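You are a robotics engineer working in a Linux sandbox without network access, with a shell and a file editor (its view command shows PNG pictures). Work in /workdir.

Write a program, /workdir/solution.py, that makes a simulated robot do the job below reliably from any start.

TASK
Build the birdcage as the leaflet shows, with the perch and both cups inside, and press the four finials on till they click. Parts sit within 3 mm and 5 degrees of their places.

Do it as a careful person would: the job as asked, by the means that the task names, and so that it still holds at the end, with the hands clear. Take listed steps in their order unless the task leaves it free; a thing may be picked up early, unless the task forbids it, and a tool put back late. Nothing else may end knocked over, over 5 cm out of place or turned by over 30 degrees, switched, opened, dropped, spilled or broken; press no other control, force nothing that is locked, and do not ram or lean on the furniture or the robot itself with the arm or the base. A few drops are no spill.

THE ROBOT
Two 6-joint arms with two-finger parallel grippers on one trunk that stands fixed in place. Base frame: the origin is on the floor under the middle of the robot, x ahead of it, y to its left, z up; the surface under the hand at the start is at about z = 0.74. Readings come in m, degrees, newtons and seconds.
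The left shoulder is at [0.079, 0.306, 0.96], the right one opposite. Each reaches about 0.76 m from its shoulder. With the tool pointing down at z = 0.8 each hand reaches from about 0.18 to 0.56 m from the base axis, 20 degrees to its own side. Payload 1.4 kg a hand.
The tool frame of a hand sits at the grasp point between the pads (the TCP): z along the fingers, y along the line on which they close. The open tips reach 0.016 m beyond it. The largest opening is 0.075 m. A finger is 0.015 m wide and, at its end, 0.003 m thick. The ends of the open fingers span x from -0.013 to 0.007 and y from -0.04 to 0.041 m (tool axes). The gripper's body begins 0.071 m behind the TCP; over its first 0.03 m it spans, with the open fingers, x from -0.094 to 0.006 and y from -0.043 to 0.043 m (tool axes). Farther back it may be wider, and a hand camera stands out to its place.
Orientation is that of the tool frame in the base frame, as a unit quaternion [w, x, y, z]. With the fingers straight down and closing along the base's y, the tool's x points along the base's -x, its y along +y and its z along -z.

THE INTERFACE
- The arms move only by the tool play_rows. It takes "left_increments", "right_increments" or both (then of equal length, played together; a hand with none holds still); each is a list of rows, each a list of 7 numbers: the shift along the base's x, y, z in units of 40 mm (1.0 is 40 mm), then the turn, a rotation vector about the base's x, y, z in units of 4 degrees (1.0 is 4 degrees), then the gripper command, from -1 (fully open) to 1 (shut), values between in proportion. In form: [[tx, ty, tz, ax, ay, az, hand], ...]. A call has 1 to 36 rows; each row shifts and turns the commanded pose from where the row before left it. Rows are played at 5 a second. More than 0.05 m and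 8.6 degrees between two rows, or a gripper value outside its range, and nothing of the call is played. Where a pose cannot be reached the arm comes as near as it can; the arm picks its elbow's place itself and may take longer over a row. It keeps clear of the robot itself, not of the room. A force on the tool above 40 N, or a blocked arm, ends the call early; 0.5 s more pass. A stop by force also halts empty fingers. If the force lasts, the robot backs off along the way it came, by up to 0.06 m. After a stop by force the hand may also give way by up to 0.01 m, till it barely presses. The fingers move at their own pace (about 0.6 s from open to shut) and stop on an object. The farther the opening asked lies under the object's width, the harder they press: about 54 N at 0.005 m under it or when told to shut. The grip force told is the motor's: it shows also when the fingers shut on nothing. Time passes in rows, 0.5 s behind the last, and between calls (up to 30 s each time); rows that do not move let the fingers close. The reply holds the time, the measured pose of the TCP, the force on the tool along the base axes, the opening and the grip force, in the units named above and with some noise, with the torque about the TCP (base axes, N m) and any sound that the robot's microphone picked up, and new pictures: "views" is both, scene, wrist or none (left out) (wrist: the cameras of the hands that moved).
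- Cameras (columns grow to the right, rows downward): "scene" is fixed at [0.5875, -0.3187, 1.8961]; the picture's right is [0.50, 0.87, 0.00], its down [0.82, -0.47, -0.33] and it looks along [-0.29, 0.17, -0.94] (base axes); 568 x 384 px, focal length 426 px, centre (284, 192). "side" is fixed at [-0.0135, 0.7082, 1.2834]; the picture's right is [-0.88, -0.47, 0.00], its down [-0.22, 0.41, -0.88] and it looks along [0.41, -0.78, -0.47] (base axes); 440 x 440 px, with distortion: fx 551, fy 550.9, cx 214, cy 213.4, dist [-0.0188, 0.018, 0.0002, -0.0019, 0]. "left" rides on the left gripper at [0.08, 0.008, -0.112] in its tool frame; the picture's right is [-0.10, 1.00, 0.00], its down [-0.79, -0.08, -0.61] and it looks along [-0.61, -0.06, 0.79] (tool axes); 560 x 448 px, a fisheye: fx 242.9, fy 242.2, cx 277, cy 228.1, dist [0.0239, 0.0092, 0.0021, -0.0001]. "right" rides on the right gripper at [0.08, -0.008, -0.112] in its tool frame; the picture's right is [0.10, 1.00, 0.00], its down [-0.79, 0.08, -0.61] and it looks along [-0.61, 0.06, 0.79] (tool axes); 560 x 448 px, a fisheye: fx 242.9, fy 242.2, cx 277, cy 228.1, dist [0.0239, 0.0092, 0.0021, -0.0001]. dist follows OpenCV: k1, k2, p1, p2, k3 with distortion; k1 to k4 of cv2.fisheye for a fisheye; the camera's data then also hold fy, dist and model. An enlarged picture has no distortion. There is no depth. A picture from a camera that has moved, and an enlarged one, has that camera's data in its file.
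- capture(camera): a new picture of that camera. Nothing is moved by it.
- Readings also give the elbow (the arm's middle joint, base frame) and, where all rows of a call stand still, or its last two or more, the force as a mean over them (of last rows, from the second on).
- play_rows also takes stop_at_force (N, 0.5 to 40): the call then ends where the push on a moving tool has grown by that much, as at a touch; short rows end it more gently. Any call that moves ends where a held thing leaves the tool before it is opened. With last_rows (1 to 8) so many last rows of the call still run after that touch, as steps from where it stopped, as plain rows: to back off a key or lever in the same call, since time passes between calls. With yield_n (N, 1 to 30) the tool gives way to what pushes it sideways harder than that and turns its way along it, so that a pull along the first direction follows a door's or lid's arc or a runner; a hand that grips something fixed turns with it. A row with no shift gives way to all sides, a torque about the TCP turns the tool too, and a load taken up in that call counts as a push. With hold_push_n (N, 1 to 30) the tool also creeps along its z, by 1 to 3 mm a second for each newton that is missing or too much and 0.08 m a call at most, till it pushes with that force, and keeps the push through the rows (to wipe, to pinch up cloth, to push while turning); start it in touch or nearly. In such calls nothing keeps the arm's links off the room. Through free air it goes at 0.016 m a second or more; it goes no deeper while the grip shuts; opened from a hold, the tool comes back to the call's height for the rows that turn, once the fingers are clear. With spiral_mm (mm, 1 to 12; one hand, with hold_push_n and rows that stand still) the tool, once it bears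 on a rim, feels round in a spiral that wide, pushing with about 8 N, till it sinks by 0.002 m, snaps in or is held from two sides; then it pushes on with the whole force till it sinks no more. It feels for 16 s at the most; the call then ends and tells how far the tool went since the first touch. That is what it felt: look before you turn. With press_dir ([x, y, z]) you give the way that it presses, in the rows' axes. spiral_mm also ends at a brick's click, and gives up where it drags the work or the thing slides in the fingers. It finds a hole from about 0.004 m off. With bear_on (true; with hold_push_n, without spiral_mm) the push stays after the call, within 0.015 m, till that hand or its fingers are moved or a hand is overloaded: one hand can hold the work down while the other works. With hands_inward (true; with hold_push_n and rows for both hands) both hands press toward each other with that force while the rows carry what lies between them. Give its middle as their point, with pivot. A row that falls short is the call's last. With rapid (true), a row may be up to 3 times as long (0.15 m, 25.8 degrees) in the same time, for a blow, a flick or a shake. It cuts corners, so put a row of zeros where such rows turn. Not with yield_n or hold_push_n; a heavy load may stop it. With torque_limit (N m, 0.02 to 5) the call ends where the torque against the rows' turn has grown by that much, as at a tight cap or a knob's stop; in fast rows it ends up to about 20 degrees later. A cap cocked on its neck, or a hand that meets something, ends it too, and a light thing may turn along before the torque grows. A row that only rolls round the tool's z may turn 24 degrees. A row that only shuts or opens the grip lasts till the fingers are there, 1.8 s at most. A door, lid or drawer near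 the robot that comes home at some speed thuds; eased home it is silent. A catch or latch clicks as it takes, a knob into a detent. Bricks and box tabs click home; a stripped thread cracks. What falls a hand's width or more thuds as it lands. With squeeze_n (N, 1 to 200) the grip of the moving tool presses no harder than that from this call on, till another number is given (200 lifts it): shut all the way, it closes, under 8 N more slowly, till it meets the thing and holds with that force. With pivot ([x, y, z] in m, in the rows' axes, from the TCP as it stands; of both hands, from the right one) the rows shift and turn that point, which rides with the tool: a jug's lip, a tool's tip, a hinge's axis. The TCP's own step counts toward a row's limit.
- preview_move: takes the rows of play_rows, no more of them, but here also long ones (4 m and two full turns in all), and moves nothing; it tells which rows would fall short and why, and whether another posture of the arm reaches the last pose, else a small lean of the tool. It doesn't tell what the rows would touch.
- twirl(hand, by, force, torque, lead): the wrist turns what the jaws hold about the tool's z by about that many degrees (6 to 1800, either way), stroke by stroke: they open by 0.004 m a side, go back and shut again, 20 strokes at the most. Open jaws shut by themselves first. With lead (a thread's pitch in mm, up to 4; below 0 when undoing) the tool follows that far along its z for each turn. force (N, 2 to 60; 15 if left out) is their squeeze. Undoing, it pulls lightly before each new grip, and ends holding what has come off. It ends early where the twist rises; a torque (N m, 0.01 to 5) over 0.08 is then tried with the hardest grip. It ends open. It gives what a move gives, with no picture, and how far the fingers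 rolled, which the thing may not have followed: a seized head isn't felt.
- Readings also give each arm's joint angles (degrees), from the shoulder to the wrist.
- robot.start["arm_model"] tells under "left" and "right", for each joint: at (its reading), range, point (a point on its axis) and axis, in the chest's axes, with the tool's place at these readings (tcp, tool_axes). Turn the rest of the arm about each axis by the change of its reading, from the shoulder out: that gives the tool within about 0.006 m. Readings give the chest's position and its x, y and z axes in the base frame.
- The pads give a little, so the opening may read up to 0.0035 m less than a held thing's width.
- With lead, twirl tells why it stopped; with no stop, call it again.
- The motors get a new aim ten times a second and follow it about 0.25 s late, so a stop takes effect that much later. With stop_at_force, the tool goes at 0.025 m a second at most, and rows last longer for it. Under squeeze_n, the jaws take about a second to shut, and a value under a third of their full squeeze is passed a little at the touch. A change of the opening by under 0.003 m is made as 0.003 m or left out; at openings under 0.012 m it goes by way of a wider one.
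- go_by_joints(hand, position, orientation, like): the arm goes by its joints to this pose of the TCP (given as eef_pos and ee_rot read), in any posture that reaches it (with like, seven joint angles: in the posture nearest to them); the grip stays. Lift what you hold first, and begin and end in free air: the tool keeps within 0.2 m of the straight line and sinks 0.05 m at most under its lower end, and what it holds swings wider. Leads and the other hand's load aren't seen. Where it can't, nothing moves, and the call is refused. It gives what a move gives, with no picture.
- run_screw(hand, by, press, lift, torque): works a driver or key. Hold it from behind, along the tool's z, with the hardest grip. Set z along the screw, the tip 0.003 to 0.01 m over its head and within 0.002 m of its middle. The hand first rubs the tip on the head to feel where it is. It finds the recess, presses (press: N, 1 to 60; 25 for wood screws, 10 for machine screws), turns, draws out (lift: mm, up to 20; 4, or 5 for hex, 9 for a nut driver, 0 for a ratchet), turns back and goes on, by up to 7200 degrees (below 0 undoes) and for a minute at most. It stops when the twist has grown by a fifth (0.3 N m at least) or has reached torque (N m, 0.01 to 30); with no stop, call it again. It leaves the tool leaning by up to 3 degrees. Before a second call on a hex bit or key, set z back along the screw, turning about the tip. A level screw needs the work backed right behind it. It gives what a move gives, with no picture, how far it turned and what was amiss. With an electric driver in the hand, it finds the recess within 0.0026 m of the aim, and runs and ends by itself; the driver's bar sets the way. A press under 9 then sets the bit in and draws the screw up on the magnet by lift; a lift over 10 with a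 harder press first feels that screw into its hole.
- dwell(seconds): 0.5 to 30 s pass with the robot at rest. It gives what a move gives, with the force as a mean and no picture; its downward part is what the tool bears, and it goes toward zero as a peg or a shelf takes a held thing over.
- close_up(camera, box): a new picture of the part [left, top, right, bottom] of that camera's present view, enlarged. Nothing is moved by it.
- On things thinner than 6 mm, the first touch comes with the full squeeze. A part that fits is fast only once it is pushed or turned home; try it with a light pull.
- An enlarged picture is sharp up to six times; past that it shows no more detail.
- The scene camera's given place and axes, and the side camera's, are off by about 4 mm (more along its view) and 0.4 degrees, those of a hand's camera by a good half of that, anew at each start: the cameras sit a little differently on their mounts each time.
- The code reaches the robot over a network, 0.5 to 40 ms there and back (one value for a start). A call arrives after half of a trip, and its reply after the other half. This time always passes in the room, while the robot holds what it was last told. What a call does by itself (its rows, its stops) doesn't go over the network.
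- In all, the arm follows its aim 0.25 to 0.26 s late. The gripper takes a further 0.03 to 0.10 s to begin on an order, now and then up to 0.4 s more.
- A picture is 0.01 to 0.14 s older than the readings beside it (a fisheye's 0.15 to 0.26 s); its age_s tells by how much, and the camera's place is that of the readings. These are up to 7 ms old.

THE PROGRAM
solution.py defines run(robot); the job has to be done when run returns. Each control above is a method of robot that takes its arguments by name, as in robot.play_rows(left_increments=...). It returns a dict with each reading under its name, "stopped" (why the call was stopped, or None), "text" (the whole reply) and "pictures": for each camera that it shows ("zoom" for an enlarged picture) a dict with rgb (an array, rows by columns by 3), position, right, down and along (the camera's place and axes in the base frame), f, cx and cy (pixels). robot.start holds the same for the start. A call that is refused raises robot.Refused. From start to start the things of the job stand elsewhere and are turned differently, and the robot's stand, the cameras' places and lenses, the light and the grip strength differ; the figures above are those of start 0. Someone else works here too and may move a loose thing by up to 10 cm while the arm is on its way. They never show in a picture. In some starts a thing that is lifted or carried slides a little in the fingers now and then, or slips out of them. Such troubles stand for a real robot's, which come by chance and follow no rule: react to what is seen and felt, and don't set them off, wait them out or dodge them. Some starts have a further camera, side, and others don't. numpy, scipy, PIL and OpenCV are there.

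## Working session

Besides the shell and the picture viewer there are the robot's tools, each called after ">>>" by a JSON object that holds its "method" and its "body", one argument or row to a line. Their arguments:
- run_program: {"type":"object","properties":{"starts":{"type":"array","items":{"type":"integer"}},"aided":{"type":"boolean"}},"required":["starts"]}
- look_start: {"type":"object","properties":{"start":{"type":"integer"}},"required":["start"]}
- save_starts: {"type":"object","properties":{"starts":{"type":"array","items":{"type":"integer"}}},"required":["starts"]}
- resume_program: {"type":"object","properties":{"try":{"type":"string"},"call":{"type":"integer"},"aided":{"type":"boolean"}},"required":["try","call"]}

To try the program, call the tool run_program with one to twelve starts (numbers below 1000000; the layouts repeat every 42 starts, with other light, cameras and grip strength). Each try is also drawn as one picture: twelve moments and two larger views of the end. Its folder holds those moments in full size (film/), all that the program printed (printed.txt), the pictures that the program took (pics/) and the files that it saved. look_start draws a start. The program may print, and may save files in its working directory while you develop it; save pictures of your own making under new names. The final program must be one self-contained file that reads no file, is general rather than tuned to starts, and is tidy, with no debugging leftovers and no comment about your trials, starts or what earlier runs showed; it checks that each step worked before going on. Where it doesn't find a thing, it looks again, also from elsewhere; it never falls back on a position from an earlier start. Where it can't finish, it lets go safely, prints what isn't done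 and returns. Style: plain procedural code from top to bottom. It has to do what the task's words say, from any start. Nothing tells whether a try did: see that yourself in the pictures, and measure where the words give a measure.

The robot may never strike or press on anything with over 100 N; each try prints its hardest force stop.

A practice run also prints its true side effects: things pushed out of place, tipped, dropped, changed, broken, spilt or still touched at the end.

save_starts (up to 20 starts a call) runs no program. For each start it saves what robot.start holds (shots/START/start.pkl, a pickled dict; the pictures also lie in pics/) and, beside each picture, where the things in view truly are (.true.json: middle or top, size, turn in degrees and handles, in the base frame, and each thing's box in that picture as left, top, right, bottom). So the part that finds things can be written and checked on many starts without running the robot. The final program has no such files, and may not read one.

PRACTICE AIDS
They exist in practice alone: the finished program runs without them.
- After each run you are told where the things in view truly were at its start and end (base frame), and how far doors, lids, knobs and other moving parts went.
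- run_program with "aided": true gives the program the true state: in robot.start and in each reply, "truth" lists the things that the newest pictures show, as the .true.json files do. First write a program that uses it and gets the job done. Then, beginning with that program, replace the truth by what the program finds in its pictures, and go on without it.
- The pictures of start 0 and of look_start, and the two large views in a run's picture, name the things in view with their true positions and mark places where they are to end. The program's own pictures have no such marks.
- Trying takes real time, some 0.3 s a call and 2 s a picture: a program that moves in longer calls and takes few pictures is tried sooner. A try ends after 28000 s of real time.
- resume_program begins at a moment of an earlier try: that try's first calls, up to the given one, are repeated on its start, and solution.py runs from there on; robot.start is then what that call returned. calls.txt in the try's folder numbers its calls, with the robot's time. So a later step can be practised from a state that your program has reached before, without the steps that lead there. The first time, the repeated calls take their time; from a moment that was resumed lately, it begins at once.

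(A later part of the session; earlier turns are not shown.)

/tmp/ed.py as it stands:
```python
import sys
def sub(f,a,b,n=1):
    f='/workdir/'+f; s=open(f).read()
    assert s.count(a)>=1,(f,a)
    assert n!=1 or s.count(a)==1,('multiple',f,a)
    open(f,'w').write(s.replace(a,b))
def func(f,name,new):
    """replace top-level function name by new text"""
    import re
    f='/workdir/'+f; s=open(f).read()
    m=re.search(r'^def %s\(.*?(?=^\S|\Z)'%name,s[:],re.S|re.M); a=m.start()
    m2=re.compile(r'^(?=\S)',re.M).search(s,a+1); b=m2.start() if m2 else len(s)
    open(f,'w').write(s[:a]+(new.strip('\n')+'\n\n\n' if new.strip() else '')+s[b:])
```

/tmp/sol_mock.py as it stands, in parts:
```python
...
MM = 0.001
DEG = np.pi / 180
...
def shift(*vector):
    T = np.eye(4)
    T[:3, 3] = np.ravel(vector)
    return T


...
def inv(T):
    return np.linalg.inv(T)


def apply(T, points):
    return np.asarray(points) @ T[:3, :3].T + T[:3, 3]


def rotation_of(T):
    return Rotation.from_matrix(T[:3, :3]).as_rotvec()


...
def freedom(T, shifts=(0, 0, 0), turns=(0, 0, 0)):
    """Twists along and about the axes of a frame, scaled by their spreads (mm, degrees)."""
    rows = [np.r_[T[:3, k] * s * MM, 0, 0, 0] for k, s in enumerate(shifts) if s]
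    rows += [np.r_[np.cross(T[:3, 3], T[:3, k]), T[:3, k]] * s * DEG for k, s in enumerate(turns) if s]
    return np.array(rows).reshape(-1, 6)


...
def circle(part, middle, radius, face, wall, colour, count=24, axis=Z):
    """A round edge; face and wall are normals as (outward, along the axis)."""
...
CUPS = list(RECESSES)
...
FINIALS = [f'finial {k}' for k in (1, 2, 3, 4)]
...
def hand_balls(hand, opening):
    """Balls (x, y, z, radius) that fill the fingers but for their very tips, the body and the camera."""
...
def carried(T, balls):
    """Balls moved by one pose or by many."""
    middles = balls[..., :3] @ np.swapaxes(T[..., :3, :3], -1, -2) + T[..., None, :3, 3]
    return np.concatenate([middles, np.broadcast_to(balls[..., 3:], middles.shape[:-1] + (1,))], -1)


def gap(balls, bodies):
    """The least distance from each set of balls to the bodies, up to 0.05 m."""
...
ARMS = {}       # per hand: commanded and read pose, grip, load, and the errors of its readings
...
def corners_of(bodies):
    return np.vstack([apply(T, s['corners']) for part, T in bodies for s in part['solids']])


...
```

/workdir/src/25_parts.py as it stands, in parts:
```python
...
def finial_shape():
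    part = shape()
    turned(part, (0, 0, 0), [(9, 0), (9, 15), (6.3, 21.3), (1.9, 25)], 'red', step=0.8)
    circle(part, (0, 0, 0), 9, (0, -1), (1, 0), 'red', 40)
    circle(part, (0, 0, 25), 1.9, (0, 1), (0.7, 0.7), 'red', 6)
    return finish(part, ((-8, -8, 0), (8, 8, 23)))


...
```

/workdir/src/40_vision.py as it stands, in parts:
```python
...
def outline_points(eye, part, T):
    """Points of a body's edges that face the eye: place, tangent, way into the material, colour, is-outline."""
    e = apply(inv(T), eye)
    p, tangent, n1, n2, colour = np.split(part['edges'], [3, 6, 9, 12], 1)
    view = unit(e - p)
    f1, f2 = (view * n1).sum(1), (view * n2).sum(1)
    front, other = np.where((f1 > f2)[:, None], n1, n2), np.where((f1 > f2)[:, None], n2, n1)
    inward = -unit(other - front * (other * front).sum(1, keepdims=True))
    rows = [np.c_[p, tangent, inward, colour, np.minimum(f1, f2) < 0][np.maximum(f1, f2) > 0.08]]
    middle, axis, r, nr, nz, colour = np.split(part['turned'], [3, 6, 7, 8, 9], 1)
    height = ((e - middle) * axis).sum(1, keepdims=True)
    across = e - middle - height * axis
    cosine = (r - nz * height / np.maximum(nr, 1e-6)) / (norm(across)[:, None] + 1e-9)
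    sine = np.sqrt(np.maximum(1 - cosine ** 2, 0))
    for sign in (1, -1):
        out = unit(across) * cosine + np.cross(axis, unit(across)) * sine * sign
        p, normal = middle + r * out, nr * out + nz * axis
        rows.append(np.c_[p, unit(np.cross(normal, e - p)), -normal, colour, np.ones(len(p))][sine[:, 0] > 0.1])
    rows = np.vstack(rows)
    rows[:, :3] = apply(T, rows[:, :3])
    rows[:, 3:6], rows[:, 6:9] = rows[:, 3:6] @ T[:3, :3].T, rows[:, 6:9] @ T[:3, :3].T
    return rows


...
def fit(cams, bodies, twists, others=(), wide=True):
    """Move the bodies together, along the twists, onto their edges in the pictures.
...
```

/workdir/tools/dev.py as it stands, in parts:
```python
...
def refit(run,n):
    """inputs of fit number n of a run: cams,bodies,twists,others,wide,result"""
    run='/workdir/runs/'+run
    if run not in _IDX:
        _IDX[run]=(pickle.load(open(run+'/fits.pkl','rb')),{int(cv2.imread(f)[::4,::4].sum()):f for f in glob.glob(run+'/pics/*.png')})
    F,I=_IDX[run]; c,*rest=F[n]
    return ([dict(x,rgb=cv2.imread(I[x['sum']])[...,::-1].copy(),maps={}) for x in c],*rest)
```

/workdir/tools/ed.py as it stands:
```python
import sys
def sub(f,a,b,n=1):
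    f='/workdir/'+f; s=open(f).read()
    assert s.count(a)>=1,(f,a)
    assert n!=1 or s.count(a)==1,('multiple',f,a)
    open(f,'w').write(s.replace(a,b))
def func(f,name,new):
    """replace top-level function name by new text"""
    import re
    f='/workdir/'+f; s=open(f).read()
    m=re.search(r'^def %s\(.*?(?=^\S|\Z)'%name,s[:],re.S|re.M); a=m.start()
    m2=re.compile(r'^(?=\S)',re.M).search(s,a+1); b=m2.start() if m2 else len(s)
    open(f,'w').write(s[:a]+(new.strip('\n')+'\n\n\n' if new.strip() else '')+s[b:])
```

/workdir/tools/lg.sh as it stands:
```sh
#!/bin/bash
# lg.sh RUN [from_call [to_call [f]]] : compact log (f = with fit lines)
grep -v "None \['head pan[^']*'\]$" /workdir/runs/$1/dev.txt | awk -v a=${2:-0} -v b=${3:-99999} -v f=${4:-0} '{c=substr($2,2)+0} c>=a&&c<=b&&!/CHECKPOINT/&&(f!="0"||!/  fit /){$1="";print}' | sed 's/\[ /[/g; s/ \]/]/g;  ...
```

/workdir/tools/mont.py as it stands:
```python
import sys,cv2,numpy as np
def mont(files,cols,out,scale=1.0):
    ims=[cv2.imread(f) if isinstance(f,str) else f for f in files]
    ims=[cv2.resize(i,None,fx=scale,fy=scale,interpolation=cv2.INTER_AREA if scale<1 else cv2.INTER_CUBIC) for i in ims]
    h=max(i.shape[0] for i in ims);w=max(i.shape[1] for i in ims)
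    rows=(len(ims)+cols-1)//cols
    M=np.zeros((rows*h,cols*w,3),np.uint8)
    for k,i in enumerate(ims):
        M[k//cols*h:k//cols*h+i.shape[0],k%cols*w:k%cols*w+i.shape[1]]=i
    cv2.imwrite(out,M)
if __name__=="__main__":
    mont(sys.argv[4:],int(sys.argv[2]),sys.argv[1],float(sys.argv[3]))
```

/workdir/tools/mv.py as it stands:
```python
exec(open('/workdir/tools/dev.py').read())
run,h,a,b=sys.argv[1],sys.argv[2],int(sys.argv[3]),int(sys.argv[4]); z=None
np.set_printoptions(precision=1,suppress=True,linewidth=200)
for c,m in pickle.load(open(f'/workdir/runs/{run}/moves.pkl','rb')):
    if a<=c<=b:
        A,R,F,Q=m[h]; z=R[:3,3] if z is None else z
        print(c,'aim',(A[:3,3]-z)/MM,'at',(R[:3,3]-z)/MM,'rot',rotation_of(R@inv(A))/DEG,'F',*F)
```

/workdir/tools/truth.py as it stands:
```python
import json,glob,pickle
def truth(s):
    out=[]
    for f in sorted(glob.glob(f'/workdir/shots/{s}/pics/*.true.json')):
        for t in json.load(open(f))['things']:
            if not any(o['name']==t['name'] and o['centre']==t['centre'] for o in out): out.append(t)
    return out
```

```bash
cd /workdir; for r in 014_start7 014_start0 014_start20; do echo $r; W=130 tools/lg.sh $r 0 9999 f | grep "sits<"; done; W=150 tools/lg.sh 014_start7 433 760 | grep -v "^#[0-9]* \(held\|TAKE\)" | head -70
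```

```text
014_start7
#362 fit 314 sits<g ['seed cup'] x1 share .78 n 118 [.1 -.1 -1.5] [.1 .1 0]
#404 fit 332 sits<g ['water cup'] x1 share .33 n 120 [-0 .3 -.2] [-.2 -.1 0]
#433 fit 344 sits<g ['perch'] x1 share .91 n 107 [.2 -.1 -.5] [.2 .5 -.4]
#462 fit 356 sits<g ['post'] x1 share .84 n 165 [.1 -.2 .1] [-.1 -0 -.1]
#541 fit 388 sits<g ['post'] x1 share .82 n 217 [.1 -.3 -.6] [.3 -.1 .2]
#576 fit 402 sits<g ['post'] x1 share .78 n 151 [.3 -.5 -1.5] [.2 -.2 .1]
#604 fit 414 sits<g ['post'] x1 share .90 n 165 [.4 .1 .4] [0 -.2 .2]
#834 fit 507 sits<g ['long panel'] x1 share .70 n 128 [-.1 .5 .5] [-0 .1 .1]
#939 fit 543 sits<g ['short panel'] x1 share .79 n 86 [.7 -.1 1.9] [-.2 .1 -.7]
#981 fit 559 sits<g ['short panel'] x1 share .87 n 41 [.4 -0 .2] [0 .2 -.3]
#1030 fit 577 sits<g ['door panel'] x1 share .62 n 100 [0 -.1 -.3] [0 -.1 -.4]
014_start0
#234 fit 259 sits<g ['seed cup'] x1 share .76 n 118 [.3 .2 -1] [-.2 -.1 -0]
#260 fit 271 sits<g ['water cup'] x1 share .35 n 122 [.1 .5 1.1] [-.2 .1 -0]
#292 fit 283 sits<g ['perch'] x1 share .96 n 92 [.1 -.2 -.2] [-.2 .5 -.1]
#322 fit 295 sits<g ['post'] x1 share .90 n 166 [-.7 -.5 .1] [-.2 .3 -.4]
#348 fit 307 sits<g ['post'] x1 share .87 n 166 [.1 -.2 -.1] [.1 -0 -.1]
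#382 fit 321 sits<g ['post'] x1 share .89 n 226 [.1 -.2 0] [.2 -.1 .5]
#410 fit 333 sits<g ['post'] x1 share .79 n 153 [.1 -.5 -1] [.5 -.1 -.4]
#512 fit 369 sits<g ['long panel'] x1 share .82 n 108 [0 -.2 .3] [.1 -.1 -.3]
#554 fit 385 sits<g ['short panel'] x1 share .94 n 33 [.6 -0 .2] [0 .5 -.5]
#593 fit 401 sits<g ['short panel'] x1 share .88 n 80 [.8 -0 .1] [-.1 .1 -.8]
014_start20
#433 SITS perch True
#443 load [.2 -.4 .1] [-.2 -.2 .1]
#446 miss [-.22 .52 0] [-.2 .5 8.4] [0 -.2 -.4] F [1.1 -.5 1.2]
#450 IN [-.5 .3 -7.4] [.1 -.1 -0] F [-.7 .1 .8]
#459 miss [-.07 .16 0] [-.1 .2 .5] [-.1 .3 .1] F [-1.4 3.5 2.7]
#459 LETGO post 1 [-.1 .2 .5] [-.1 .3 .1] [-1.4 3.5 2.7]
#462 SITS post 1 True
#473 load [.6 -1 .7] [.1 -.4 .3]
#476 miss [-1.02 -.41 0] [-1 -.4 6.5] [.1 .1 .3] F [2.1 -2.1 .6]
#479 IN [.8 -.5 -6.5] [-.2 .1 .2] F [-2.3 2.2 -1.2]
#488 miss [-.36 -3.36 -0] [-.4 -3.4 -1] [-.9 .5 .1] F [-4.6 4 4]
#495 miss [.08 -3.27 -0] [.1 -3.3 -1] [-.9 .2 .2] F [-3.9 3.9 4.7]
#501 miss [.07 -3.47 -0] [.1 -3.5 -.6] [-1.4 .3 -.3] F [-4.7 5.1 2.7]
#507 miss [0 -3.19 -0] [0 -3.2 -1] [-1.7 .3 -.4] F [-3.3 2.7 4.2]
#514 miss [.04 -3.2 -0] [0 -3.2 -.8] [-2.4 .4 -.2] F [-3.4 1.8 3.8]
#515 TROUBLE the post 4 does not go home
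#518 load [.2 1.1 -.1] [.6 -.1 .1]
#521 miss [-2.22 -.64 0] [-2.2 -.6 4.9] [.5 0 -.6] F [5.3 -5.5 .5]
#526 miss [1.07 1.83 0] [1 .9 -1.5] [.5 .1 -.1] F [1.3 -1.4 8.4]
#528 IN [.9 -1.5 -5.9] [-.1 .1 -.1] F [3.9 -2.8 .6]
#538 miss [-.09 -2.39 -0] [-.1 -2.4 -1.2] [-.7 .3 .2] F [-4.3 4 3.6]
#538 LETGO post 4 [-.1 -2.4 -1.2] [-.7 .3 .2] [-4.3 4 3.6]
#541 SITS post 4 True
#552 load [-.4 -1 -.3] [.1 .2 .2]
#555 miss [-1.82 .87 0] [-1.8 .9 6.9] [-.2 -0 .2] F [1.6 -.9 .5]
#561 miss [1.75 1.48 0] [1.7 .3 -2.6] [.5 -0 .2] F [-1.2 .4 11.7]
#563 IN [1.6 -1.7 -7.5] [-.1 -.1 .2] F [.9 -.6 .2]
#572 miss [.38 .47 0] [.3 -.4 -1.7] [0 -.2 .4] F [-3 1.5 5.2]
#572 LETGO post 2 [.3 -.4 -1.7] [0 -.2 .4] [-3 1.5 5.2]
#576 SITS post 2 True
#587 load [0 -.6 -.2] [-.3 .2 .3]
#590 miss [.65 1.36 0] [.7 1.4 6.9] [0 -.7 .1] F [.5 .7 .9]
#593 IN [.7 .5 -6] [.4 .1 .1] F [-.3 -.1 .3]
#601 miss [.32 .13 0] [.3 .1 1] [.2 .6 -.2] F [-1.6 2.2 -.2]
#601 LETGO post 3 [.3 .1 1] [.2 .6 -.2] [-1.6 2.2 -.2]
#604 SITS post 3 True
#616 load [-1.8 -1.6 .7] [-.8 .4 -.5]
#619 miss [-.62 -1.35 0] post 2 [-.3 -1.3 28.2] [-.2 -.4 -.1] F [.1 -1 .4]
#631 miss [14.3 3.42 0] post 2 [11.5 3.4 2.1] [.9 -2.7 .7] F [-.8 -2.2 7.2]
#633 IN [-8 3 -6.2] [.4 .1 0] F [.2 -.3 .8]
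#635 miss [-12.3 2.49 0] post 3 [-12.3 2.5 3.1] [.3 -.3 .2] F [.2 -.3 .8]
#638 IN [-.7 -.6 -7.1] [.3 .1 .1] F [1.5 -1.3 .6]
#646 miss [-1.71 .62 0] [-1.7 .6 2.7] [.2 .4 -.4] F [-3 .8 1.6]
#652 miss [-2.57 1.28 0] [-2.6 1.3 3.1] [.5 .6 -.5] F [-5.4 2.6 3.9]
#658 miss [-2.7 1.36 0] [-2.7 1.4 4] [.7 1.2 -.6] F [-5.6 1.9 2.8]
#664 miss [-3.24 1.8 0] [-3.2 1.8 5.3] [.9 2 -.9] F [-5.3 2.2 3.2]
#671 miss [-1.43 2.18 0] [-1.4 2.2 4.3] [1.1 1.1 -1.3] F [-4.7 1.9 2.4]
#672 TROUBLE the long panel does not go home
#675 load [1.3 -.8 0] [-.4 -.7 .4]
#678 miss [-2.71 .77 0] post 2 [-2.5 .4 26.2] [.3 .2 .1] F [-1.4 1.8 -1.6]
#688 IN [-.4 1.8 -5.3] [.2 .1 .2] F [1.1 -.8 .2]
#690 miss [-2.39 .44 0] post 3 [-2.4 .4 4.3] [-0 -.1 .3] F [1.1 -.8 .2]
#693 IN [.3 .1 -6] [.2 0 .3] F [-.2 -1.1 .8]
#700 miss [-1.29 .78 0] [-1.3 .8 4.3] [.1 .2 -.3] F [-.7 -.3 1.1]
#706 miss [-1.79 .93 0] [-1.8 .9 5.5] [.1 .7 -.2] F [.6 -2.1 -.2]
#712 miss [-2.43 1.24 0] [-2.4 1.2 4.9] [.3 .9 -.4] F [-2.8 .5 1.6]
#718 miss [-3.03 1.34 0] [-3 1.3 5.8] [.3 1.4 -.4] F [-2.9 1.9 .1]
#724 miss [-2.9 1.56 0] [-2.9 1.6 5.5] [.6 1.5 -.6] F [-4.2 .9 1.4]
#725 TROUBLE the long panel does not go home
#728 load [.4 -.7 .1] [-.3 -.5 .4]
#731 miss [-1.4 .82 0] post 2 [-1.4 .9 28.6] [.4 -.2 .2] F [-1 -.9 -.2]
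#741 IN [-.5 1.8 -8.1] [.2 .1 -.2] F [.5 -.6 -.2]
#743 miss [-3.21 2.35 0] post 3 [-3.2 2.4 2.2] [0 .1 -.1] F [.5 -.6 -.2]
#746 IN [.4 -.6 -6.4] [.1 0 -.1] F [.2 -.8 1.2]
#754 miss [-1.18 .69 0] [-1.2 .7 4.8] [0 .1 -.4] F [-4 1 2.3]
#760 miss [-2 1.15 0] [-2 1.1 5.1] [.3 .5 -.6] F [-4.4 3.1 -.1]
```

```bash
cd /workdir; for r in 014_start7 014_start0 014_start20; do tail -1 runs/$r/dev.txt; ls runs/$r/pics/*.png | wc -l; done; du -sh runs; df -h /workdir | tail -1; W=160 tools/lg.sh 014_start7 28 285 | grep -v "load\|held" | head -60
```

```text
1422.6 #1095 cpu 268.097623962
364
1258.3 #910 cpu 285.29268806
317
 576.9 #415 cpu 203.38644689999998
269
1.2G	runs
/dev/vda        252G  2.8G   79G   4% /
#28 WORK [320 -0 740]/0
#28 TAKE finial 1 right 2.58 [25 50 93 -2 6 -5]>[-10 63 71 52 33 79] to [520 -240 743]/90
#32 REST finial 1 ('[-2 1 0] [0 -0 -.3]', 'lies')
#46 LETGO finial 1 [-1.2 -.9 -6.1] [-.5 .2 -0] [-1 1 1.8]
#50 REST finial 1 False
#59 TAKE finial 1 right 2.71 [2 53 78 45 1 21]>[2 54 76 51 -2 93] to [520 -230 749]/-90
#62 REST finial 1 ('[.2 -1.6 0] [-0 -0 .1]', 'lies')
#75 LETGO finial 1 [-.1 .2 -.6] [.2 -.1 -.1] [2.5 -.6 3.2]
#79 REST finial 1 ('[-.3 1.3 0] [0 0 .2]', 'lies')
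#79 TAKE finial 1 right 2.67 [-7 59 75 50 23 83]>[7 38 126 -33 -4 5] to [520 -240 743]/0
#82 REST finial 1 ('[-.1 -1.6 0] [0 0 -.5]', 'lies')
#97 LETGO finial 1 [2.7 -.4 -2.2] [.2 -.8 -0] [-5.3 -.3 7.5]
#102 REST finial 1 ('[-.4 -.8 -3.1] [-.1 -20 -.8]', 'stands')
#102 TAKE finial 2 right 2.49 [2 41 104 37 37 -92]>[-19 38 131 24 36 68] to [320 -240 743]/90
#105 REST finial 2 ('[-2 -3.4 0] [0 0 .1]', 'lies')
#117 LETGO finial 2 [.1 .2 .7] [.1 -.1 -.1] [-.8 -.9 4.7]
#122 REST finial 2 ('[2.6 2.3 -3.1] [20 -0 -.1]', 'stands')
#122 TAKE finial 3 right 2.64 [34 28 127 26 2 6]>[2 25 131 24 2 -57] to [325 -311 749]/-120
#125 REST finial 3 ('[-2.1 .9 0] [0 0 -.1]', 'lies')
#141 LETGO finial 3 [-1.4 -1.6 -1.5] [-.1 .1 -.1] [.7 1.3 7.2]
#146 REST finial 3 ('[.9 -2.9 0] [-0 0 -.3]', 'lies')
#146 TAKE finial 3 right 2.75 [-31 25 143 12 52 -90]>[-36 30 142 11 33 84] to [320 -320 742]/60
#149 REST finial 3 ('[-.3 -.5 0] [0 -0 -1]', 'lies')
#164 LETGO finial 3 [.3 .5 1.2] [.5 -0 -.2] [-3.2 .2 6.2]
#169 REST finial 3 False
#178 TAKE finial 4 right 2.45 [16 27 136 31 -4 -23]>[-18 25 141 27 13 42] to [245 -289 749]/120
#181 REST finial 4 ('[-3.8 -1.1 0] [-0 -0 -.4]', 'lies')
#196 LETGO finial 4 [-.4 -.3 -.5] [.2 .1 -.1] [.4 .4 7.7]
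#201 REST finial 4 ('[2.4 .5 0] [0 0 -.1]', 'lies')
#201 TAKE finial 4 right 2.65 [-12 17 147 21 6 49]>[-12 17 147 20 6 48] to [245 -289 749]/120
#204 REST finial 4 ('[-.2 .5 0] [0 -0 .4]', 'lies')
#217 LETGO finial 4 [.9 .3 -.7] [-0 .3 -0] [-.3 -1.3 10.2]
#222 REST finial 4 ('[2.5 -1 0] [0 0 1]', 'lies')
#222 TAKE finial 4 right 2.65 [-12 17 146 20 6 47]>[-13 17 147 20 6 48] to [245 -289 749]/120
#225 REST finial 4 ('[-.1 .5 0] [-0 -0 .4]', 'lies')
#239 LETGO finial 4 [-.1 .8 -.5] [0 .5 .1] [-.6 -1.9 16.3]
#244 REST finial 4 ('[-3.7 -3.1 0] [0 0 -3.2]', 'lies')
#244 TAKE finial 4 right 2.64 [-14 16 149 19 6 50]>[-12 17 147 20 6 48] to [245 -289 749]/120
#247 REST finial 4 ('[.4 -.6 0] [0 -0 -.3]', 'lies')
#260 LETGO finial 4 [-.8 .1 -.5] [.1 .2 -.3] [.9 -.7 10.8]
#265 REST finial 4 ('[-.3 -.5 0] [0 0 -.2]', 'lies')
#265 TAKE finial 4 right 2.65 [-13 17 147 20 6 48]>[-12 17 147 20 6 48] to [245 -289 749]/120
#268 REST finial 4 ('[.2 -0 0] [0 -0 -.2]', 'lies')
#280 LETGO finial 4 [.2 .9 -.8] [.1 .1 .1] [.5 -3.6 18.8]
#285 REST finial 4 ('[6.7 1 0] [0 -0 2.1]', 'lies')
#285 TAKE seed cup left 3.94 [-55 29 120 18 -4 17]>[-42 13 145 10 -6 30] to [240 160 740]/0
```

```bash
cd /workdir; W=140 tools/lg.sh 014_start0 0 215 | grep -v "load\|held" | head -64; W=140 tools/lg.sh 014_start20 0 420 | grep "TAKE\|TROUBLE\|False" | head -50
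```

```text
#13 floor [.378 -.09 .74] -94.2
#13 roof [.3999 -.5725 .74] 48.2
#13 leaflet [.6077 -.1801 .74] -2.9
#13 rack [.4072 .0612 .74] .1
#13 water cup [.402 -.3654 .74] -.2
#13 finial 1 [.4078 -.295 .749] -.7
#13 finial 2 [.2498 -.1168 .749] 71.2
#13 finial 3 [.4935 -.2703 .749] 176.4
#13 finial 4 [.5372 -.2498 .749] 55.7
#13 seed cup [.3232 -.309 .74] -.9
#28 WORK [320 -60 740]/180
#28 TAKE finial 1 right 1.82 [1 66 61 76 1 5]>[5 46 104 6 -43 57] to [520 -360 743]/-60
#32 REST finial 1 ('[-1.4 -1.1 0] [0 -0 -.1]', 'lies')
#48 LETGO finial 1 [-.7 -.9 -.8] [-.3 .1 .2] [-1.9 .4 5]
#53 REST finial 1 ('[-2.6 4.1 -3.1] [-17.3 -10 -.2]', 'stands')
#53 TAKE finial 2 left 2.54 [-59 38 113 -2 -27 44]>[-58 42 116 44 19 30] to [240 160 743]/90
#57 REST finial 2 ('[-4.4 -3.2 0] [0 -0 -1.2]', 'lies')
#73 LETGO finial 2 [-1.2 .5 -4.1] [0 .1 -.1] [0 -1 4.8]
#78 REST finial 2 False
#89 TAKE finial 2 right 2.54 [8 63 60 54 8 -44]>[-10 58 68 58 11 -97] to [520 -410 749]/90
#92 REST finial 2 ('[3.2 -.6 0] [-0 -0 .8]', 'lies')
#105 LETGO finial 2 [-.6 .4 -.6] [-.1 -.1 0] [-1.6 .9 3.3]
#109 REST finial 2 ('[2 -.3 0] [-0 0 -.3]', 'lies')
#109 TAKE finial 2 right 2.60 [-1 59 72 51 -45 93]>[0 64 73 47 -34 -87] to [520 -440 742]/-90
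#112 REST finial 2 ('[-.7 4.3 0] [-0 -0 .4]', 'lies')
#124 LETGO finial 2 [.4 -1.2 3.2] [-.2 .2 0] [-3.9 -.3 3.8]
#128 REST finial 2 False
#139 TAKE finial 3 right 2.56 [6 35 125 -17 -6 11]>[-40 46 108 49 23 50] to [320 -400 743]/90
#142 REST finial 3 ('[-.4 .1 0] [0 0 .6]', 'lies')
#154 LETGO finial 3 [.5 1.1 2.1] [.5 .2 -.2] [-1.6 .7 3.3]
#158 REST finial 3 ('[1.6 .3 -3.1] [20 -0 -0]', 'stands')
#158 TAKE finial 4 right 2.67 [6 35 125 -17 -6 11]>[-13 58 81 51 30 78] to [480 -280 743]/90
#161 REST finial 4 False
#161 TROUBLE the finial 4 does not lie as it seemed
#177 TAKE floor left 3.05 [-50 71 40 69 -1 -44]>[-59 55 73 53 6 33] to [320 -60 740]/180
#192 LETGO floor [-.1 -1.4 .7] [-.3 .1 .2] [-.3 -1.3 3.6]
#195 TAKE seed cup right 4.00 [2 21 134 24 10 -69]>[39 44 90 43 -7 57] to [371 -33 756]/-90
#199 TROUBLE the seed cup is not where it was
#206 TAKE seed cup right 4.00 [7 25 128 28 -9 85]>[42 44 91 42 9 -45] to [371 -33 756]/165
#28 TAKE finial 1 right 2.74 [46 27 126 30 12 -93]>[24 19 140 16 7 -35] to [275 -209 749]/60
#50 TAKE finial 1 right 2.67 [33 41 111 48 -7 -26]>[-2 25 144 16 52 -92] to [280 -200 743]/90
#74 TAKE finial 2 left 2.55 [-34 42 109 32 -21 -79]>[-28 24 145 8 49 -84] to [320 280 743]/60
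#99 TAKE finial 3 right 2.67 [38 42 110 34 -49 95]>[32 49 102 33 -28 -87] to [440 -200 742]/-60
#120 TAKE finial 4 right 2.46 [34 22 145 -18 -10 18]>[-32 36 140 28 30 53] to [240 -280 743]/90
#150 TAKE floor left 3.04 [-23 66 53 60 -5 -114]>[-55 54 76 55 1 37] to [320 20 740]/0
#168 TAKE seed cup right 3.84 [17 65 57 36 0 3]>[47 33 110 39 27 -88] to [268 -10 756]/120
#180 TROUBLE the seed cup slipped out of the fingers
#219 TROUBLE the right arm was stopped: out of reach
#258 TROUBLE the right arm was stopped: out of reach
#297 TROUBLE the right arm was stopped: out of reach
#336 TROUBLE the right arm was stopped: out of reach
#375 TROUBLE the right arm was stopped: out of reach
#414 TROUBLE the right arm was stopped: out of reach
#414 TROUBLE the right arm was stopped: out of reach
```

```bash
cd /workdir; ls runs/014_start0 | grep -v "^f0\|^ck"; ls runs/014_start0/film; cat > /tmp/b.py <<'E'
exec(open('/workdir/tools/dev.py').read())
for c in (28,53,89,139,158,177,195,206):
    try: S=pickle.load(open(f'/workdir/runs/014_start0/ck{c}.pkl','rb'))
    except Exception as e: print(c,'none'); continue
    print(c,' '.join('%s:%d,%d%s'%(n[:1]+n[-1],T[0,3]*1000,T[1,3]*1000,'L' if T[2,2]<.7 else '') for n,T in sorted(S['THINGS'].items()) if n in FINIALS+CUPS))
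E
python3 /tmp/b.py; W=130 tools/lg.sh 014_start0 158 206 f | awk '{print}' | grep -v "share .[0-3]" | head -40
```

```text
calls.txt
dev.txt
film
film.png
fits.pkl
moves.pkl
pics
printed.txt
solution.py
state.pkl
00_0s.png
01_47s.png
02_109s.png
03_164s.png
04_224s.png
05_319s.png
06_453s.png
07_663s.png
08_777s.png
09_962s.png
10_1083s.png
11_1258s.png
28 f1:407,-295L f2:249,-116L f3:493,-270L f4:537,-249L sp:323,-309 wp:401,-365
53 f1:517,-355 f2:249,-116L f3:493,-270L f4:537,-249L sp:323,-309 wp:401,-365
89 f1:242,156 f2:537,-249L f3:493,-270L f4:537,-249L sp:323,-309 wp:401,-365
139 f1:242,156 f2:516,-439 f3:493,-270L f4:493,-270L sp:323,-309 wp:401,-365
158 f1:242,156 f2:516,-439 f3:321,-399 f4:493,-270L sp:323,-309 wp:401,-365
177 none
195 f1:242,156 f2:516,-439 f3:321,-399 f4:322,-401 sp:323,-309 wp:401,-365
206 f1:242,156 f2:516,-439 f3:321,-399 f4:322,-401 sp:342,-254 wp:401,-365
#158 fit 201 examine<see_rest ['finial'] x1 share .53 n 42 [1.6 -2.9 -.6] [0 0 -0]
#158 REST finial 3 ('[1.6 .3 -3.1] [20 -0 -0]', 'stands')
#158 TAKE finial 4 right 2.67 [6 35 125 -17 -6 11]>[-13 58 81 51 30 78] to [480 -280 743]/90
#161 REST finial 4 False
#161 TROUBLE the finial 4 does not lie as it seemed
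#164 fit 209 examine<forget_moved ['roof'] x1 share .94 n 390 [-.5 .4 -2.1] [0 0 .5]
#165 fit 210 examine<forget_moved ['seed cup'] x1 share .87 n 145 [-2.3 .1 -10] [0 0 -0]
#166 fit 211 examine<forget_moved ['water cup'] x1 share .82 n 142 [-1.5 -.4 -9.5] [0 0 -0]
#167 fit 212 examine<forget_moved ['finial'] x1 share .72 n 75 [-.5 .7 -1.8] [0 0 0]
#168 fit 213 examine<forget_moved ['finial'] x1 share .74 n 52 [.5 .7 -.8] [0 0 0]
#169 fit 214 examine<forget_moved ['finial'] x1 share .64 n 57 [.6 -2.1 -1.4] [0 0 .3]
#171 fit 228 examine<spot ['finial'] x1 share .66 n 35 [-3.1 7 -.2] [0 0 .1]
#173 fit 229 examine<forget_moved ['roof'] x1 share .94 n 390 [-.5 .4 -2] [0 0 .5]
#174 fit 230 examine<forget_moved ['seed cup'] x1 share .85 n 145 [-2.3 .1 -9.9] [0 0 -0]
#175 fit 231 examine<forget_moved ['water cup'] x1 share .80 n 142 [-1.5 -.4 -9.4] [0 0 -0]
#176 fit 232 examine<forget_moved ['finial'] x1 share .69 n 75 [-.3 .4 -1] [0 0 0]
#177 fit 233 examine<forget_moved ['finial'] x1 share .68 n 52 [.5 .7 -.1] [0 0 -0]
#177 TAKE floor left 3.05 [-50 71 40 69 -1 -44]>[-59 55 73 53 6 33] to [320 -60 740]/180
#179 fit 234 locate<see ['floor'] x1 share .99 n 335 [-2.4 -1.2 1.9] [-.1 -.1 .2]
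#181 fit 235 locate<see ['floor'] x1 share .99 n 317 [-2 -.2 .3] [0 -0 -.1]
#187 held .0627 [-.4 1.3 -4.6]
#189 fit 236 see_load<check_load ['floor'] x1 share .70 n 428 [-.1 -1 .4] [.1 -.1 -.2]
#189 fit 237 see_load<check_load ['floor'] x1 share .70 n 428 [-.1 -1 8.4] [.1 -.1 -.2]
#189 fit 238 see_load<check_load ['floor'] x1 share .71 n 428 [-.1 -1 18.4] [.1 -.1 -.2]
#189 load [-.1 -1 .4] [.1 -.1 -.2]
#192 LETGO floor [-.1 -1.4 .7] [-.3 .1 .2] [-.3 -1.3 3.6]
#195 fit 239 locate<see ['floor'] x1 share .90 n 379 [1 -.7 1.8] [.2 0 .2]
#195 TAKE seed cup right 4.00 [2 21 134 24 10 -69]>[39 44 90 43 -7 57] to [371 -33 756]/-90
#199 TROUBLE the seed cup is not where it was
#202 fit 243 examine<forget_moved ['roof'] x1 share .93 n 390 [-.5 .4 -2] [0 0 .5]
#203 fit 244 examine<forget_moved ['water cup'] x1 share .81 n 142 [-1.5 -.4 -9.5] [0 0 -0]
#204 fit 245 examine<forget_moved ['finial'] x1 share .69 n 75 [-.6 .7 -1.8] [0 0 0]
#205 fit 246 examine<forget_moved ['finial'] x1 share .47 n 52 [-.4 1 .1] [0 0 -0]
#206 fit 247 examine<spot ['seed cup'] x1 share .89 n 144 [-13.8 3 -11.9] [0 0 .4]
#206 TAKE seed cup right 4.00 [7 25 128 28 -9 85]>[42 44 91 42 9 -45] to [371 -33 756]/165
```

```bash
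cd /workdir; W=260 tools/lg.sh 014_start20 168 181; python3 tools/mv.py 014_start20 right 174 181; sed -n '176,182p' runs/014_start20/calls.txt | cut -c1-150; W=260 tools/lg.sh 011_start11 | grep -v "fit" | head -20
```

```text
#168 TAKE seed cup right 3.84 [17 65 57 36 0 3]>[47 33 110 39 27 -88] to [268 -10 756]/120
#179 held .0354 [.4 .7 -1.7]
#180 !! play_rows stopped in row 7 (right hand): the held thing left the tool; the commanded pose is now the measured one ['stopped in row 7 (right hand): the held thing left the tool; the commanded pose is now the measured one']
#180 TROUBLE the seed cup slipped out of the fingers
176 aim [ 0.9 -0.8 -0.4] at [0. 0. 0.] rot [0.1 0.2 0.1] F -6.6 -3.0 0.6
177 aim [ 1.2 -1.1 -0.6] at [ 0.9 -0.5 -0.4] rot [0.2 0.4 0. ] F -3.7 -1.7 0.5
178 aim [ 1.2 -1.1 -0.6] at [ 0.9 -0.7 -0.8] rot [-0.   0.3 -0. ] F -0.8 -1.1 0.3
179 aim [ 1.2 -1.3 29.5] at [-0.4 -1.2 26. ] rot [-0.1  0.4  0.1] F 0.4 0.7 -1.7
180 aim [-312.8  113.    54.5] at [-70.5  49.2  55.6] rot [-10.6  -2.7 -89.1] F -2.3 -1.1 0.6
181 aim [-423.3 -340.2  301.9] at [-424.  -341.3  302.3] rot [-0.2 -0.1 -0.3] F 1.8 -0.5 1.9
176 284.9 s play_rows
177 285.6 s play_rows
178 288.2 s play_rows
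179 289.9 s play_rows
180 292.4 s play_rows
181 296.9 s play_rows
182 296.9 s capture
#13 floor [.3469 -.031 .74] -110.2
#13 roof [.5047 -.4756 .74] 136.2
#13 leaflet [.5842 -.0146 .74] -1.2
#13 rack [.4038 .1236 .74] .2
#13 water cup [.1914 -.2679 .74] -.1
#13 finial 1 [.4989 -.062 .749] -52.2
#13 finial 2 [.2864 -.2472 .749] 25.6
#13 finial 3 [.5462 -.2607 .749] -84.4
#13 finial 4 [.4912 -.1879 .749] -157.3
#13 seed cup [.5306 .0466 .74] -.8
#19 right 3 [.2 1.1 -.4 -1.1 .1 .2] [-1 -1 3 -3 -4 0 3 -1 -1 3 7 1 0 0 1 0 -1 0]
#28 left 4 [.9 .4 .8 -1.5 -1.4 .4] [4 4 1 2 -10 0 1 1 -1 -4 4 0 -0 0 0 -1 -4 0]
#28 PLAN left 3.9930555555555554
#37 grip floor .0627 [-.2 1 1.4] [.1 -.1 -.2] [-3.7 1.8 9.6]
#41 floor [-2.7 2.1 -4] [.7 .4 .2] [4.2 -4.5 -5.3]
#42 floor [-1.2 1.5 .4] [.3 .1 .1] [.8 .9 2.8]
#45 PLAN seed cup left 3.94 [-30 61 61 38 11 -27] [-49 42 94 25 13 -32]
#55 grip seed cup .0345 [-.1 -0 -0] [.1 -0 .1] [.4 -1.1 1.6]
#58 seen off [-1.52 -1.01 15.34] [-1.6 -1.1 15.3] [.1 -.2 -0] load [-.7 0 .7] [.1 -.3 -0]
#60 settle [-.65 .59 .47] [2.2 -1.4 -.9]
```

```bash
cd /workdir; W=130 tools/lg.sh 014_start7 675 700 f; python3 tools/mv.py 014_start7 left 693 700
```

```text
#675 fit 440 locate<see_cage ['floor'] x1 share .66 n 732 [.5 -1.9 0] [-.1 -.1 -1.1]
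#675 fit 441 see_load<check_load ['long panel'] x1 share .83 n 125 [1.3 -.8 0] [-.4 -.7 .4]
#675 fit 442 see_load<check_load ['long panel'] x1 share .83 n 124 [1 -.8 7.6] [-.4 -.5 .3]
#675 fit 443 see_load<check_load ['long panel'] x1 share .85 n 124 [.5 -.8 16.8] [-.3 -.1 .3]
#675 load [1.3 -.8 0] [-.4 -.7 .4]
#678 fit 444 locate<see_cage ['floor'] x2 share .65 n 920 [1.4 1.5 .5] [0 0 0]
#678 fit 445 see_load<miss ['long panel'] x2 share .75 n 170 [-1.3 .2 .3] [.1 .2 -.1]
#678 fit 446 miss<g ['post'] x2 share .62 n 151 [.1 -.1 0] [0 0 1.4]
#678 miss [-2.71 .77 0] post 2 [-2.5 .4 26.2] [.3 .2 .1] F [-1.4 1.8 -1.6]
#688 IN [-.4 1.8 -5.3] [.2 .1 .2] F [1.1 -.8 .2]
#690 fit 447 locate<see_cage ['floor'] x2 share .63 n 1082 [.3 .3 -.4] [0 0 .1]
#690 fit 448 see_load<miss ['long panel'] x2 share .82 n 169 [.9 -.3 -0] [-.1 -.2 .2]
#690 fit 449 miss<g ['post'] x2 share .00 n 0 [0 0 0] [0 0 0]
#690 miss [-2.39 .44 0] post 3 [-2.4 .4 4.3] [-0 -.1 .3] F [1.1 -.8 .2]
#693 IN [.3 .1 -6] [.2 0 .3] F [-.2 -1.1 .8]
#700 fit 450 locate<see_cage ['floor'] x2 share .66 n 829 [-0 1.6 .4] [.1 -.1 -.1]
#700 fit 451 see_load<miss ['long panel'] x2 share .81 n 39 [-.1 -.1 -0] [-.1 .1 -.2]
#700 miss [-1.29 .78 0] [-1.3 .8 4.3] [.1 .2 -.3] F [-.7 -.3 1.1]
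693 aim [ 0.3 -3.  -0.6] at [0. 0. 0.] rot [0.2 0.  0.3] F -0.2 -1.1 0.8
694 aim [-7.8 -0.6  0. ] at [-8.8  1.  -1.2] rot [ 0.4  0.6 -0.2] F 1.2 -3.2 1.2
695 aim [  -7.7   -3.  -113.7] at [  -8.7   -1.5 -114.2] rot [ 0.4  0.3 -0.1] F -1.1 -3.7 2.7
696 aim [  -7.7   -3.1 -116.4] at [  -8.7   -1.3 -114.8] rot [ 0.4  0.3 -0.1] F -3.8 0.8 7.7
697 aim [  -7.7   -3.1 -119. ] at [  -8.9   -1.1 -115.8] rot [ 0.6  0.2 -0.1] F -5.0 0.0 11.5
698 aim [  -7.7   -3.  -114.6] at [  -9.    -1.3 -114.5] rot [ 0.3  0.1 -0.1] F -0.7 -0.3 1.1
```

```bash
cd /workdir; for r in 014_start7 014_start0; do W=120 tools/lg.sh $r 0 9999 | awk '/TAKE.*panel/{print; p=1} p&&/ IN /{n++} p&&n==2&&/miss/{print; n=0} /TAKE/{n=0} /LETGO.*panel/{print}'; done; python3 - <<'E'
exec(open('/workdir/tools/dev.py').read())
for x in truth(7):
    if 'panel' in x['name']: print(x)
E
```

```text
#604 TAKE long panel left 3.68 [-26 7 130 8 14 -25]>[-53 6 124 25 27 -52] to [316 66 764]/2
#646 miss [-1.71 .62 0] [-1.7 .6 2.7] [.2 .4 -.4] F [-3 .8 1.6]
#700 miss [-1.29 .78 0] [-1.3 .8 4.3] [.1 .2 -.3] F [-.7 -.3 1.1]
#754 miss [-1.18 .69 0] [-1.2 .7 4.8] [0 .1 -.4] F [-4 1 2.3]
#783 LETGO long panel [-1.5 2.7 10.5] [.4 -0 -.3] [-18.1 1 27.3]
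#787 TAKE long panel left 3.70 [-26 7 129 8 14 -25]>[-52 7 123 25 27 -51] to [324 65 764]/2
#792 TAKE long panel left 3.69 [-26 7 129 9 14 -25]>[-52 7 123 25 27 -51] to [324 65 764]/2
#831 miss [.6 .93 0] [.6 .9 1.3] [.3 .7 -.6] F [-2.2 1.6 -.3]
#831 LETGO long panel [.6 .9 1.3] [.3 .7 -.6] [-2.2 1.6 -.3]
#834 TAKE short panel 1 left 3.83 [-17 6 129 13 8 -17]>[-57 5 124 21 -16 25] to [236 -1 764]/-89
#875 miss [1.07 -5.07 0] [1.1 -5.1 .4] [-1.5 -.2 .1] F [-.3 1.7 -.6]
#936 miss [.11 -2.83 0] [.1 -2.8 .9] [-1 -0 .1] F [-1.3 1.5 1.4]
#936 LETGO short panel 1 [.1 -2.8 .9] [-1 -0 .1] [-1.3 1.5 1.4]
#939 TAKE short panel 2 left 3.38 [-9 -3 147 -11 6 -10]>[-31 28 99 26 -40 52] to [412 6 764]/-94
#978 miss [-.35 -2.97 -0] [-.3 -3 -8.1] [-.2 -.1 -0] F [-.2 .1 .1]
#978 LETGO short panel 2 [-.3 -3 -8.1] [-.2 -.1 -0] [-.2 .1 .1]
#981 TAKE door panel right 3.59 [56 50 65 41 -29 49]>[52 8 125 24 -30 50] to [318 -51 764]/-4
#1020 miss [3.73 1.42 -0] [3.7 1.4 -.3] [.5 -.9 .4] F [-1.7 -.8 2.2]
#1027 LETGO door panel [2.9 .5 -.5] [.4 -1.4 -.2] [-.1 1.7 .3]
#410 TAKE long panel right 3.59 [55 51 64 43 -31 51]>[42 -2 136 17 -25 38] to [322 -128 764]/-0
#448 miss [2.89 1.71 0] [2.9 1.7 .6] [.6 -.5 .3] F [-1.8 .6 -1.7]
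#509 miss [1.7 .86 0] [1.7 .9 .8] [.4 -.1 0] F [-.1 -.2 .6]
#509 LETGO long panel [1.7 .9 .8] [.4 -.1 0] [-.1 -.2 .6]
#512 TAKE short panel 1 left 3.35 [-29 5 135 0 20 -22]>[-41 34 88 28 -28 45] to [406 -67 764]/-93
#551 miss [2.02 -.61 -0] [2 -.6 -2.8] [-.5 -.3 .1] F [-2.6 2.7 2.7]
#551 LETGO short panel 1 [2 -.6 -2.8] [-.5 -.3 .1] [-2.6 2.7 2.7]
#554 TAKE short panel 2 left 3.83 [-20 7 128 13 12 -16]>[-64 13 116 22 -11 26] to [225 -60 764]/-93
#590 miss [.52 .28 0] [.5 .3 .3] [-.1 -0 -0] F [-1.6 3.2 -.1]
#590 LETGO short panel 2 [.5 .3 .3] [-.1 -0 -0] [-1.6 3.2 -.1]
#593 TAKE door panel left 3.62 [-41 18 114 16 25 -35]>[-59 15 114 27 31 -50] to [317 -1 764]/-2
#630 miss [-1.71 .79 0] [-1.7 .8 2.6] [.1 .7 -.5] F [-2.9 1.8 1.1]
#683 miss [-1.17 .99 0] [-1.2 1 4.3] [.2 .6 -.6] F [-2.8 2.6 1.9]
#737 miss [-.49 .77 0] [-.5 .8 4.1] [.1 .2 -.7] F [-4.5 2.7 3.6]
#766 LETGO door panel [13.1 -1.6 11.9] [-.5 -2.2 .4] [-1.9 1.6 8.7]
#770 TAKE door panel left 3.62 [-41 20 113 17 25 -34]>[-58 15 113 27 31 -49] to [321 -0 764]/-2
#822 miss [-3.56 5.03 0] post 3 [-3.3 5.4 24.9] [2.6 1 -.9] F [-.7 1.2 -.2]
#846 miss [-10.08 -3.03 -0] [-10.1 -3 -8.4] [.2 .7 -.6] F [-3.7 .7 2.2]
#905 LETGO door panel [1.3 -.5 -4.6] [-.2 -.2 -.1] [-.4 -.2 1.2]
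{'name': 'short panel', 'centre': [0.405, 0.259, 0.81], 'size': [0.119, 0.008, 0.128], 'yaw': 0.0, 'tilt': 0, 'foot_top_z': [0.746, 0.874], 'box': [131, 198, 184, 272]}
{'name': 'short panel', 'centre': [0.405, 0.213, 0.81], 'size': [0.119, 0.008, 0.128], 'yaw': 0.0, 'tilt': 0, 'foot_top_z': [0.746, 0.874], 'box': [106, 202, 169, 289]}
{'name': 'long plain panel', 'centre': [0.405, 0.167, 0.81], 'size': [0.169, 0.008, 0.128], 'yaw': 0.0, 'tilt': 0, 'foot_top_z': [0.746, 0.874], 'box': [76, 192, 156, 304]}
{'name': 'door panel', 'centre': [0.405, 0.121, 0.81], 'size': [0.169, 0.008, 0.128], 'yaw': 0.0, 'tilt': 0, 'foot_top_z': [0.746, 0.874], 'box': [58, 196, 145, 316]}
```

```bash
cd /workdir; cat > /tmp/b.py <<'E'
exec(open('/workdir/tools/dev.py').read())
cams,bodies,tw,others,wide,f=refit('014_start7',450)
S=pickle.load(open('/workdir/runs/014_start7/ck604.pkl','rb')); ARMS.update(S['ARMS'])
tool=cams[0]['T']@inv(ARMS['left']['mount'])
B=carried(tool,hand_balls('left',.008)); bodies=[(p,f['move']@T) for p,T in bodies]
g=gap(B[:,None],bodies); k=np.argsort(g)[:4]; print(g[k],hand_balls('left',.008)[k]); print(tool, inv(bodies[0][1])@tool)
E
python3 /tmp/b.py; python3 -c "
import cv2;im=cv2.imread('/workdir/runs/014_start7/f0451.jpg');cv2.imwrite('/tmp/a.png',im)"
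```

```text
[0.0175 0.0313 0.044  0.0442] [[ 0.078  0.008 -0.118  0.023]
 [ 0.05   0.    -0.128  0.014]
 [ 0.02   0.    -0.128  0.014]
 [-0.01   0.    -0.085  0.017]]
[[-0.8293 -0.0288  0.5581  0.3216]
 [-0.0215  0.9996  0.0197  0.0673]
 [-0.5584  0.0043 -0.8296  0.8774]
 [ 0.      0.      0.      1.    ]] [[-0.8301 -0.0013  0.5576  0.0002]
 [ 0.0002  1.      0.0028  0.0648]
 [-0.5576  0.0024 -0.8301  0.1369]
 [ 0.      0.      0.      1.    ]]
```

View /tmp/a.png

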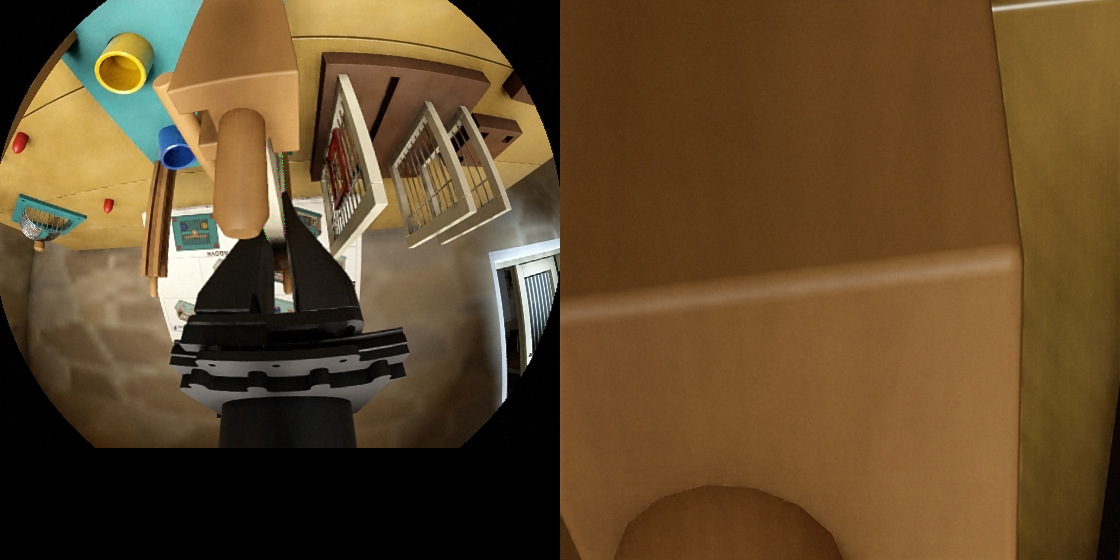

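```bash
cd /workdir; cat > /tmp/e1.py <<'E'
exec(open('/workdir/tools/ed.py').read())
sub('src/25_parts.py',"""    circle(part, (0, 0, 25), 1.9,""","""    circle(part, (0, 0, 15), 9, (0.92, 0.39), (1, 0), 'red', 40)
    circle(part, (0, 0, 21.3), 6.3, (0.64, 0.77), (0.92, 0.39), 'red', 24)
    circle(part, (0, 0, 25), 1.9,""")
sub('src/40_vision.py',"""    rows = [np.c_[p, tangent, inward, colour, np.minimum(f1, f2) < 0][np.maximum(f1, f2) > 0.08]]
""","""    blunt = (n1 * n2).sum(1) > 0.8      # such an edge shows only as an outline
    rows = [np.c_[p, tangent, inward, colour, f1 * f2 < 0][np.where(blunt, f1 * f2 < 0, np.maximum(f1, f2) > 0.08)]]
""")
E
python3 /tmp/e1.py; cat > /tmp/b.py <<'E'
exec(open('/workdir/tools/dev.py').read())
np.set_printoptions(precision=1,suppress=True,linewidth=200)
for run,ns in (('014_start7',(314,332,344,356,388,507,543,559,577)),('014_start0',(259,271,283,295,369,385,401))):
  for n in ns:
    cams,bodies,tw,others,wide,f=refit(run,n)
    T=bodies[0][1]; mid=corners_of(bodies).mean(0); M=shift(mid)
    out='%d %.2f n%d'%(n,f['share'],f['count'])
    for k in range(2):
        g=fit(cams,bodies,freedom(M,(2,2,4),(7,7,3)),others)
        out+=' | %.2f %s %s'%(g['share'],(apply(g['move'],mid)-mid)/MM,rotation_of(g['move'])/DEG)
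    print(out)
E
python3 /tmp/b.py
```

```text
314 0.78 n118 | 0.79 [ 0.  -0.2 -1.6] [0.3 0.2 0. ] | 0.78 [ 0.  -0.2 -1.6] [ 0.3  0.2 -0. ]
332 0.33 n120 | 0.62 [-0.   0.5 -0. ] [-15.1  -1.3  -0. ] | 0.62 [-0.   0.5 -0. ] [-15.1  -1.4  -0. ]
344 0.91 n107 | 0.90 [ 0.3 -0.2 -0.3] [ 0.3  0.7 -0.5] | 0.91 [ 0.2 -0.2 -0.3] [ 0.2  0.7 -0.5]
356 0.84 n165 | 0.84 [ 0.  -0.   0.1] [-0.1 -0.  -0.2] | 0.85 [ 0.  -0.   0.1] [-0.1 -0.  -0.2]
388 0.82 n217 | 0.82 [ 0.  -1.  -0.7] [ 0.4 -0.1  0.3] | 0.82 [ 0.  -1.  -0.7] [ 0.4 -0.1  0.3]
507 0.70 n128 | 0.82 [ 0.6  0.6 -0.8] [-0.1  4.7 -0.1] | 0.82 [ 0.6  0.6 -0.8] [-0.1  4.7 -0.1]
543 0.79 n86 | 0.76 [ 0.9 -0.1  4. ] [ 0.4 -0.  -0.7] | 0.60 [ 0.7 -0.8  2. ] [13.9 -0.8 -0.5]
559 0.87 n41 | 0.93 [ 0.8 -0.3  1.3] [ 5.9 -0.3 -0.2] | 0.93 [ 0.8 -0.3  1.3] [ 5.9 -0.3 -0.2]
577 0.62 n100 | 0.65 [0.2 3.6 0.4] [3.2 2.1 1.3] | 0.37 [ 0.7 -1.6  8.8] [-7.  2.  6.]
259 0.76 n118 | 0.75 [ 0.3  0.5 -1.3] [-0.1 -0.6  0. ] | 0.75 [ 0.3  0.5 -1.3] [-0.1 -0.6  0. ]
271 0.35 n122 | 0.71 [-0.2  2.3 -0.1] [-13.7  -0.6  -0. ] | 0.70 [-0.2  2.3 -0.1] [-13.7  -0.7   0. ]
283 0.96 n92 | 0.97 [-0.3 -0.1  0.4] [-0.4  1.  -0.1] | 0.97 [-0.3 -0.1  0.5] [-0.4  1.  -0.1]
295 0.90 n166 | 0.91 [-0.2 -0.1  0.1] [-0.3  0.3 -0.7] | 0.91 [-0.2 -0.2  0. ] [-0.3  0.3 -0.8]
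369 0.82 n108 | 0.82 [-0.  -0.3  0.1] [ 0.  -0.3 -0.3] | 0.82 [-0.  -0.3  0.1] [ 0.  -0.3 -0.3]
385 0.94 n33 | 0.96 [ 1.1 -0.1  0.1] [-0.1  0.5 -0.5] | 0.91 [ 1.3 -0.1  1. ] [-1.4  0.3 -0.6]
401 0.88 n80 | 0.83 [0.9 0.1 3.7] [ 0.2 -0.  -0.8] | 0.83 [0.9 0.1 3.8] [ 0.2  0.  -0.8]
```

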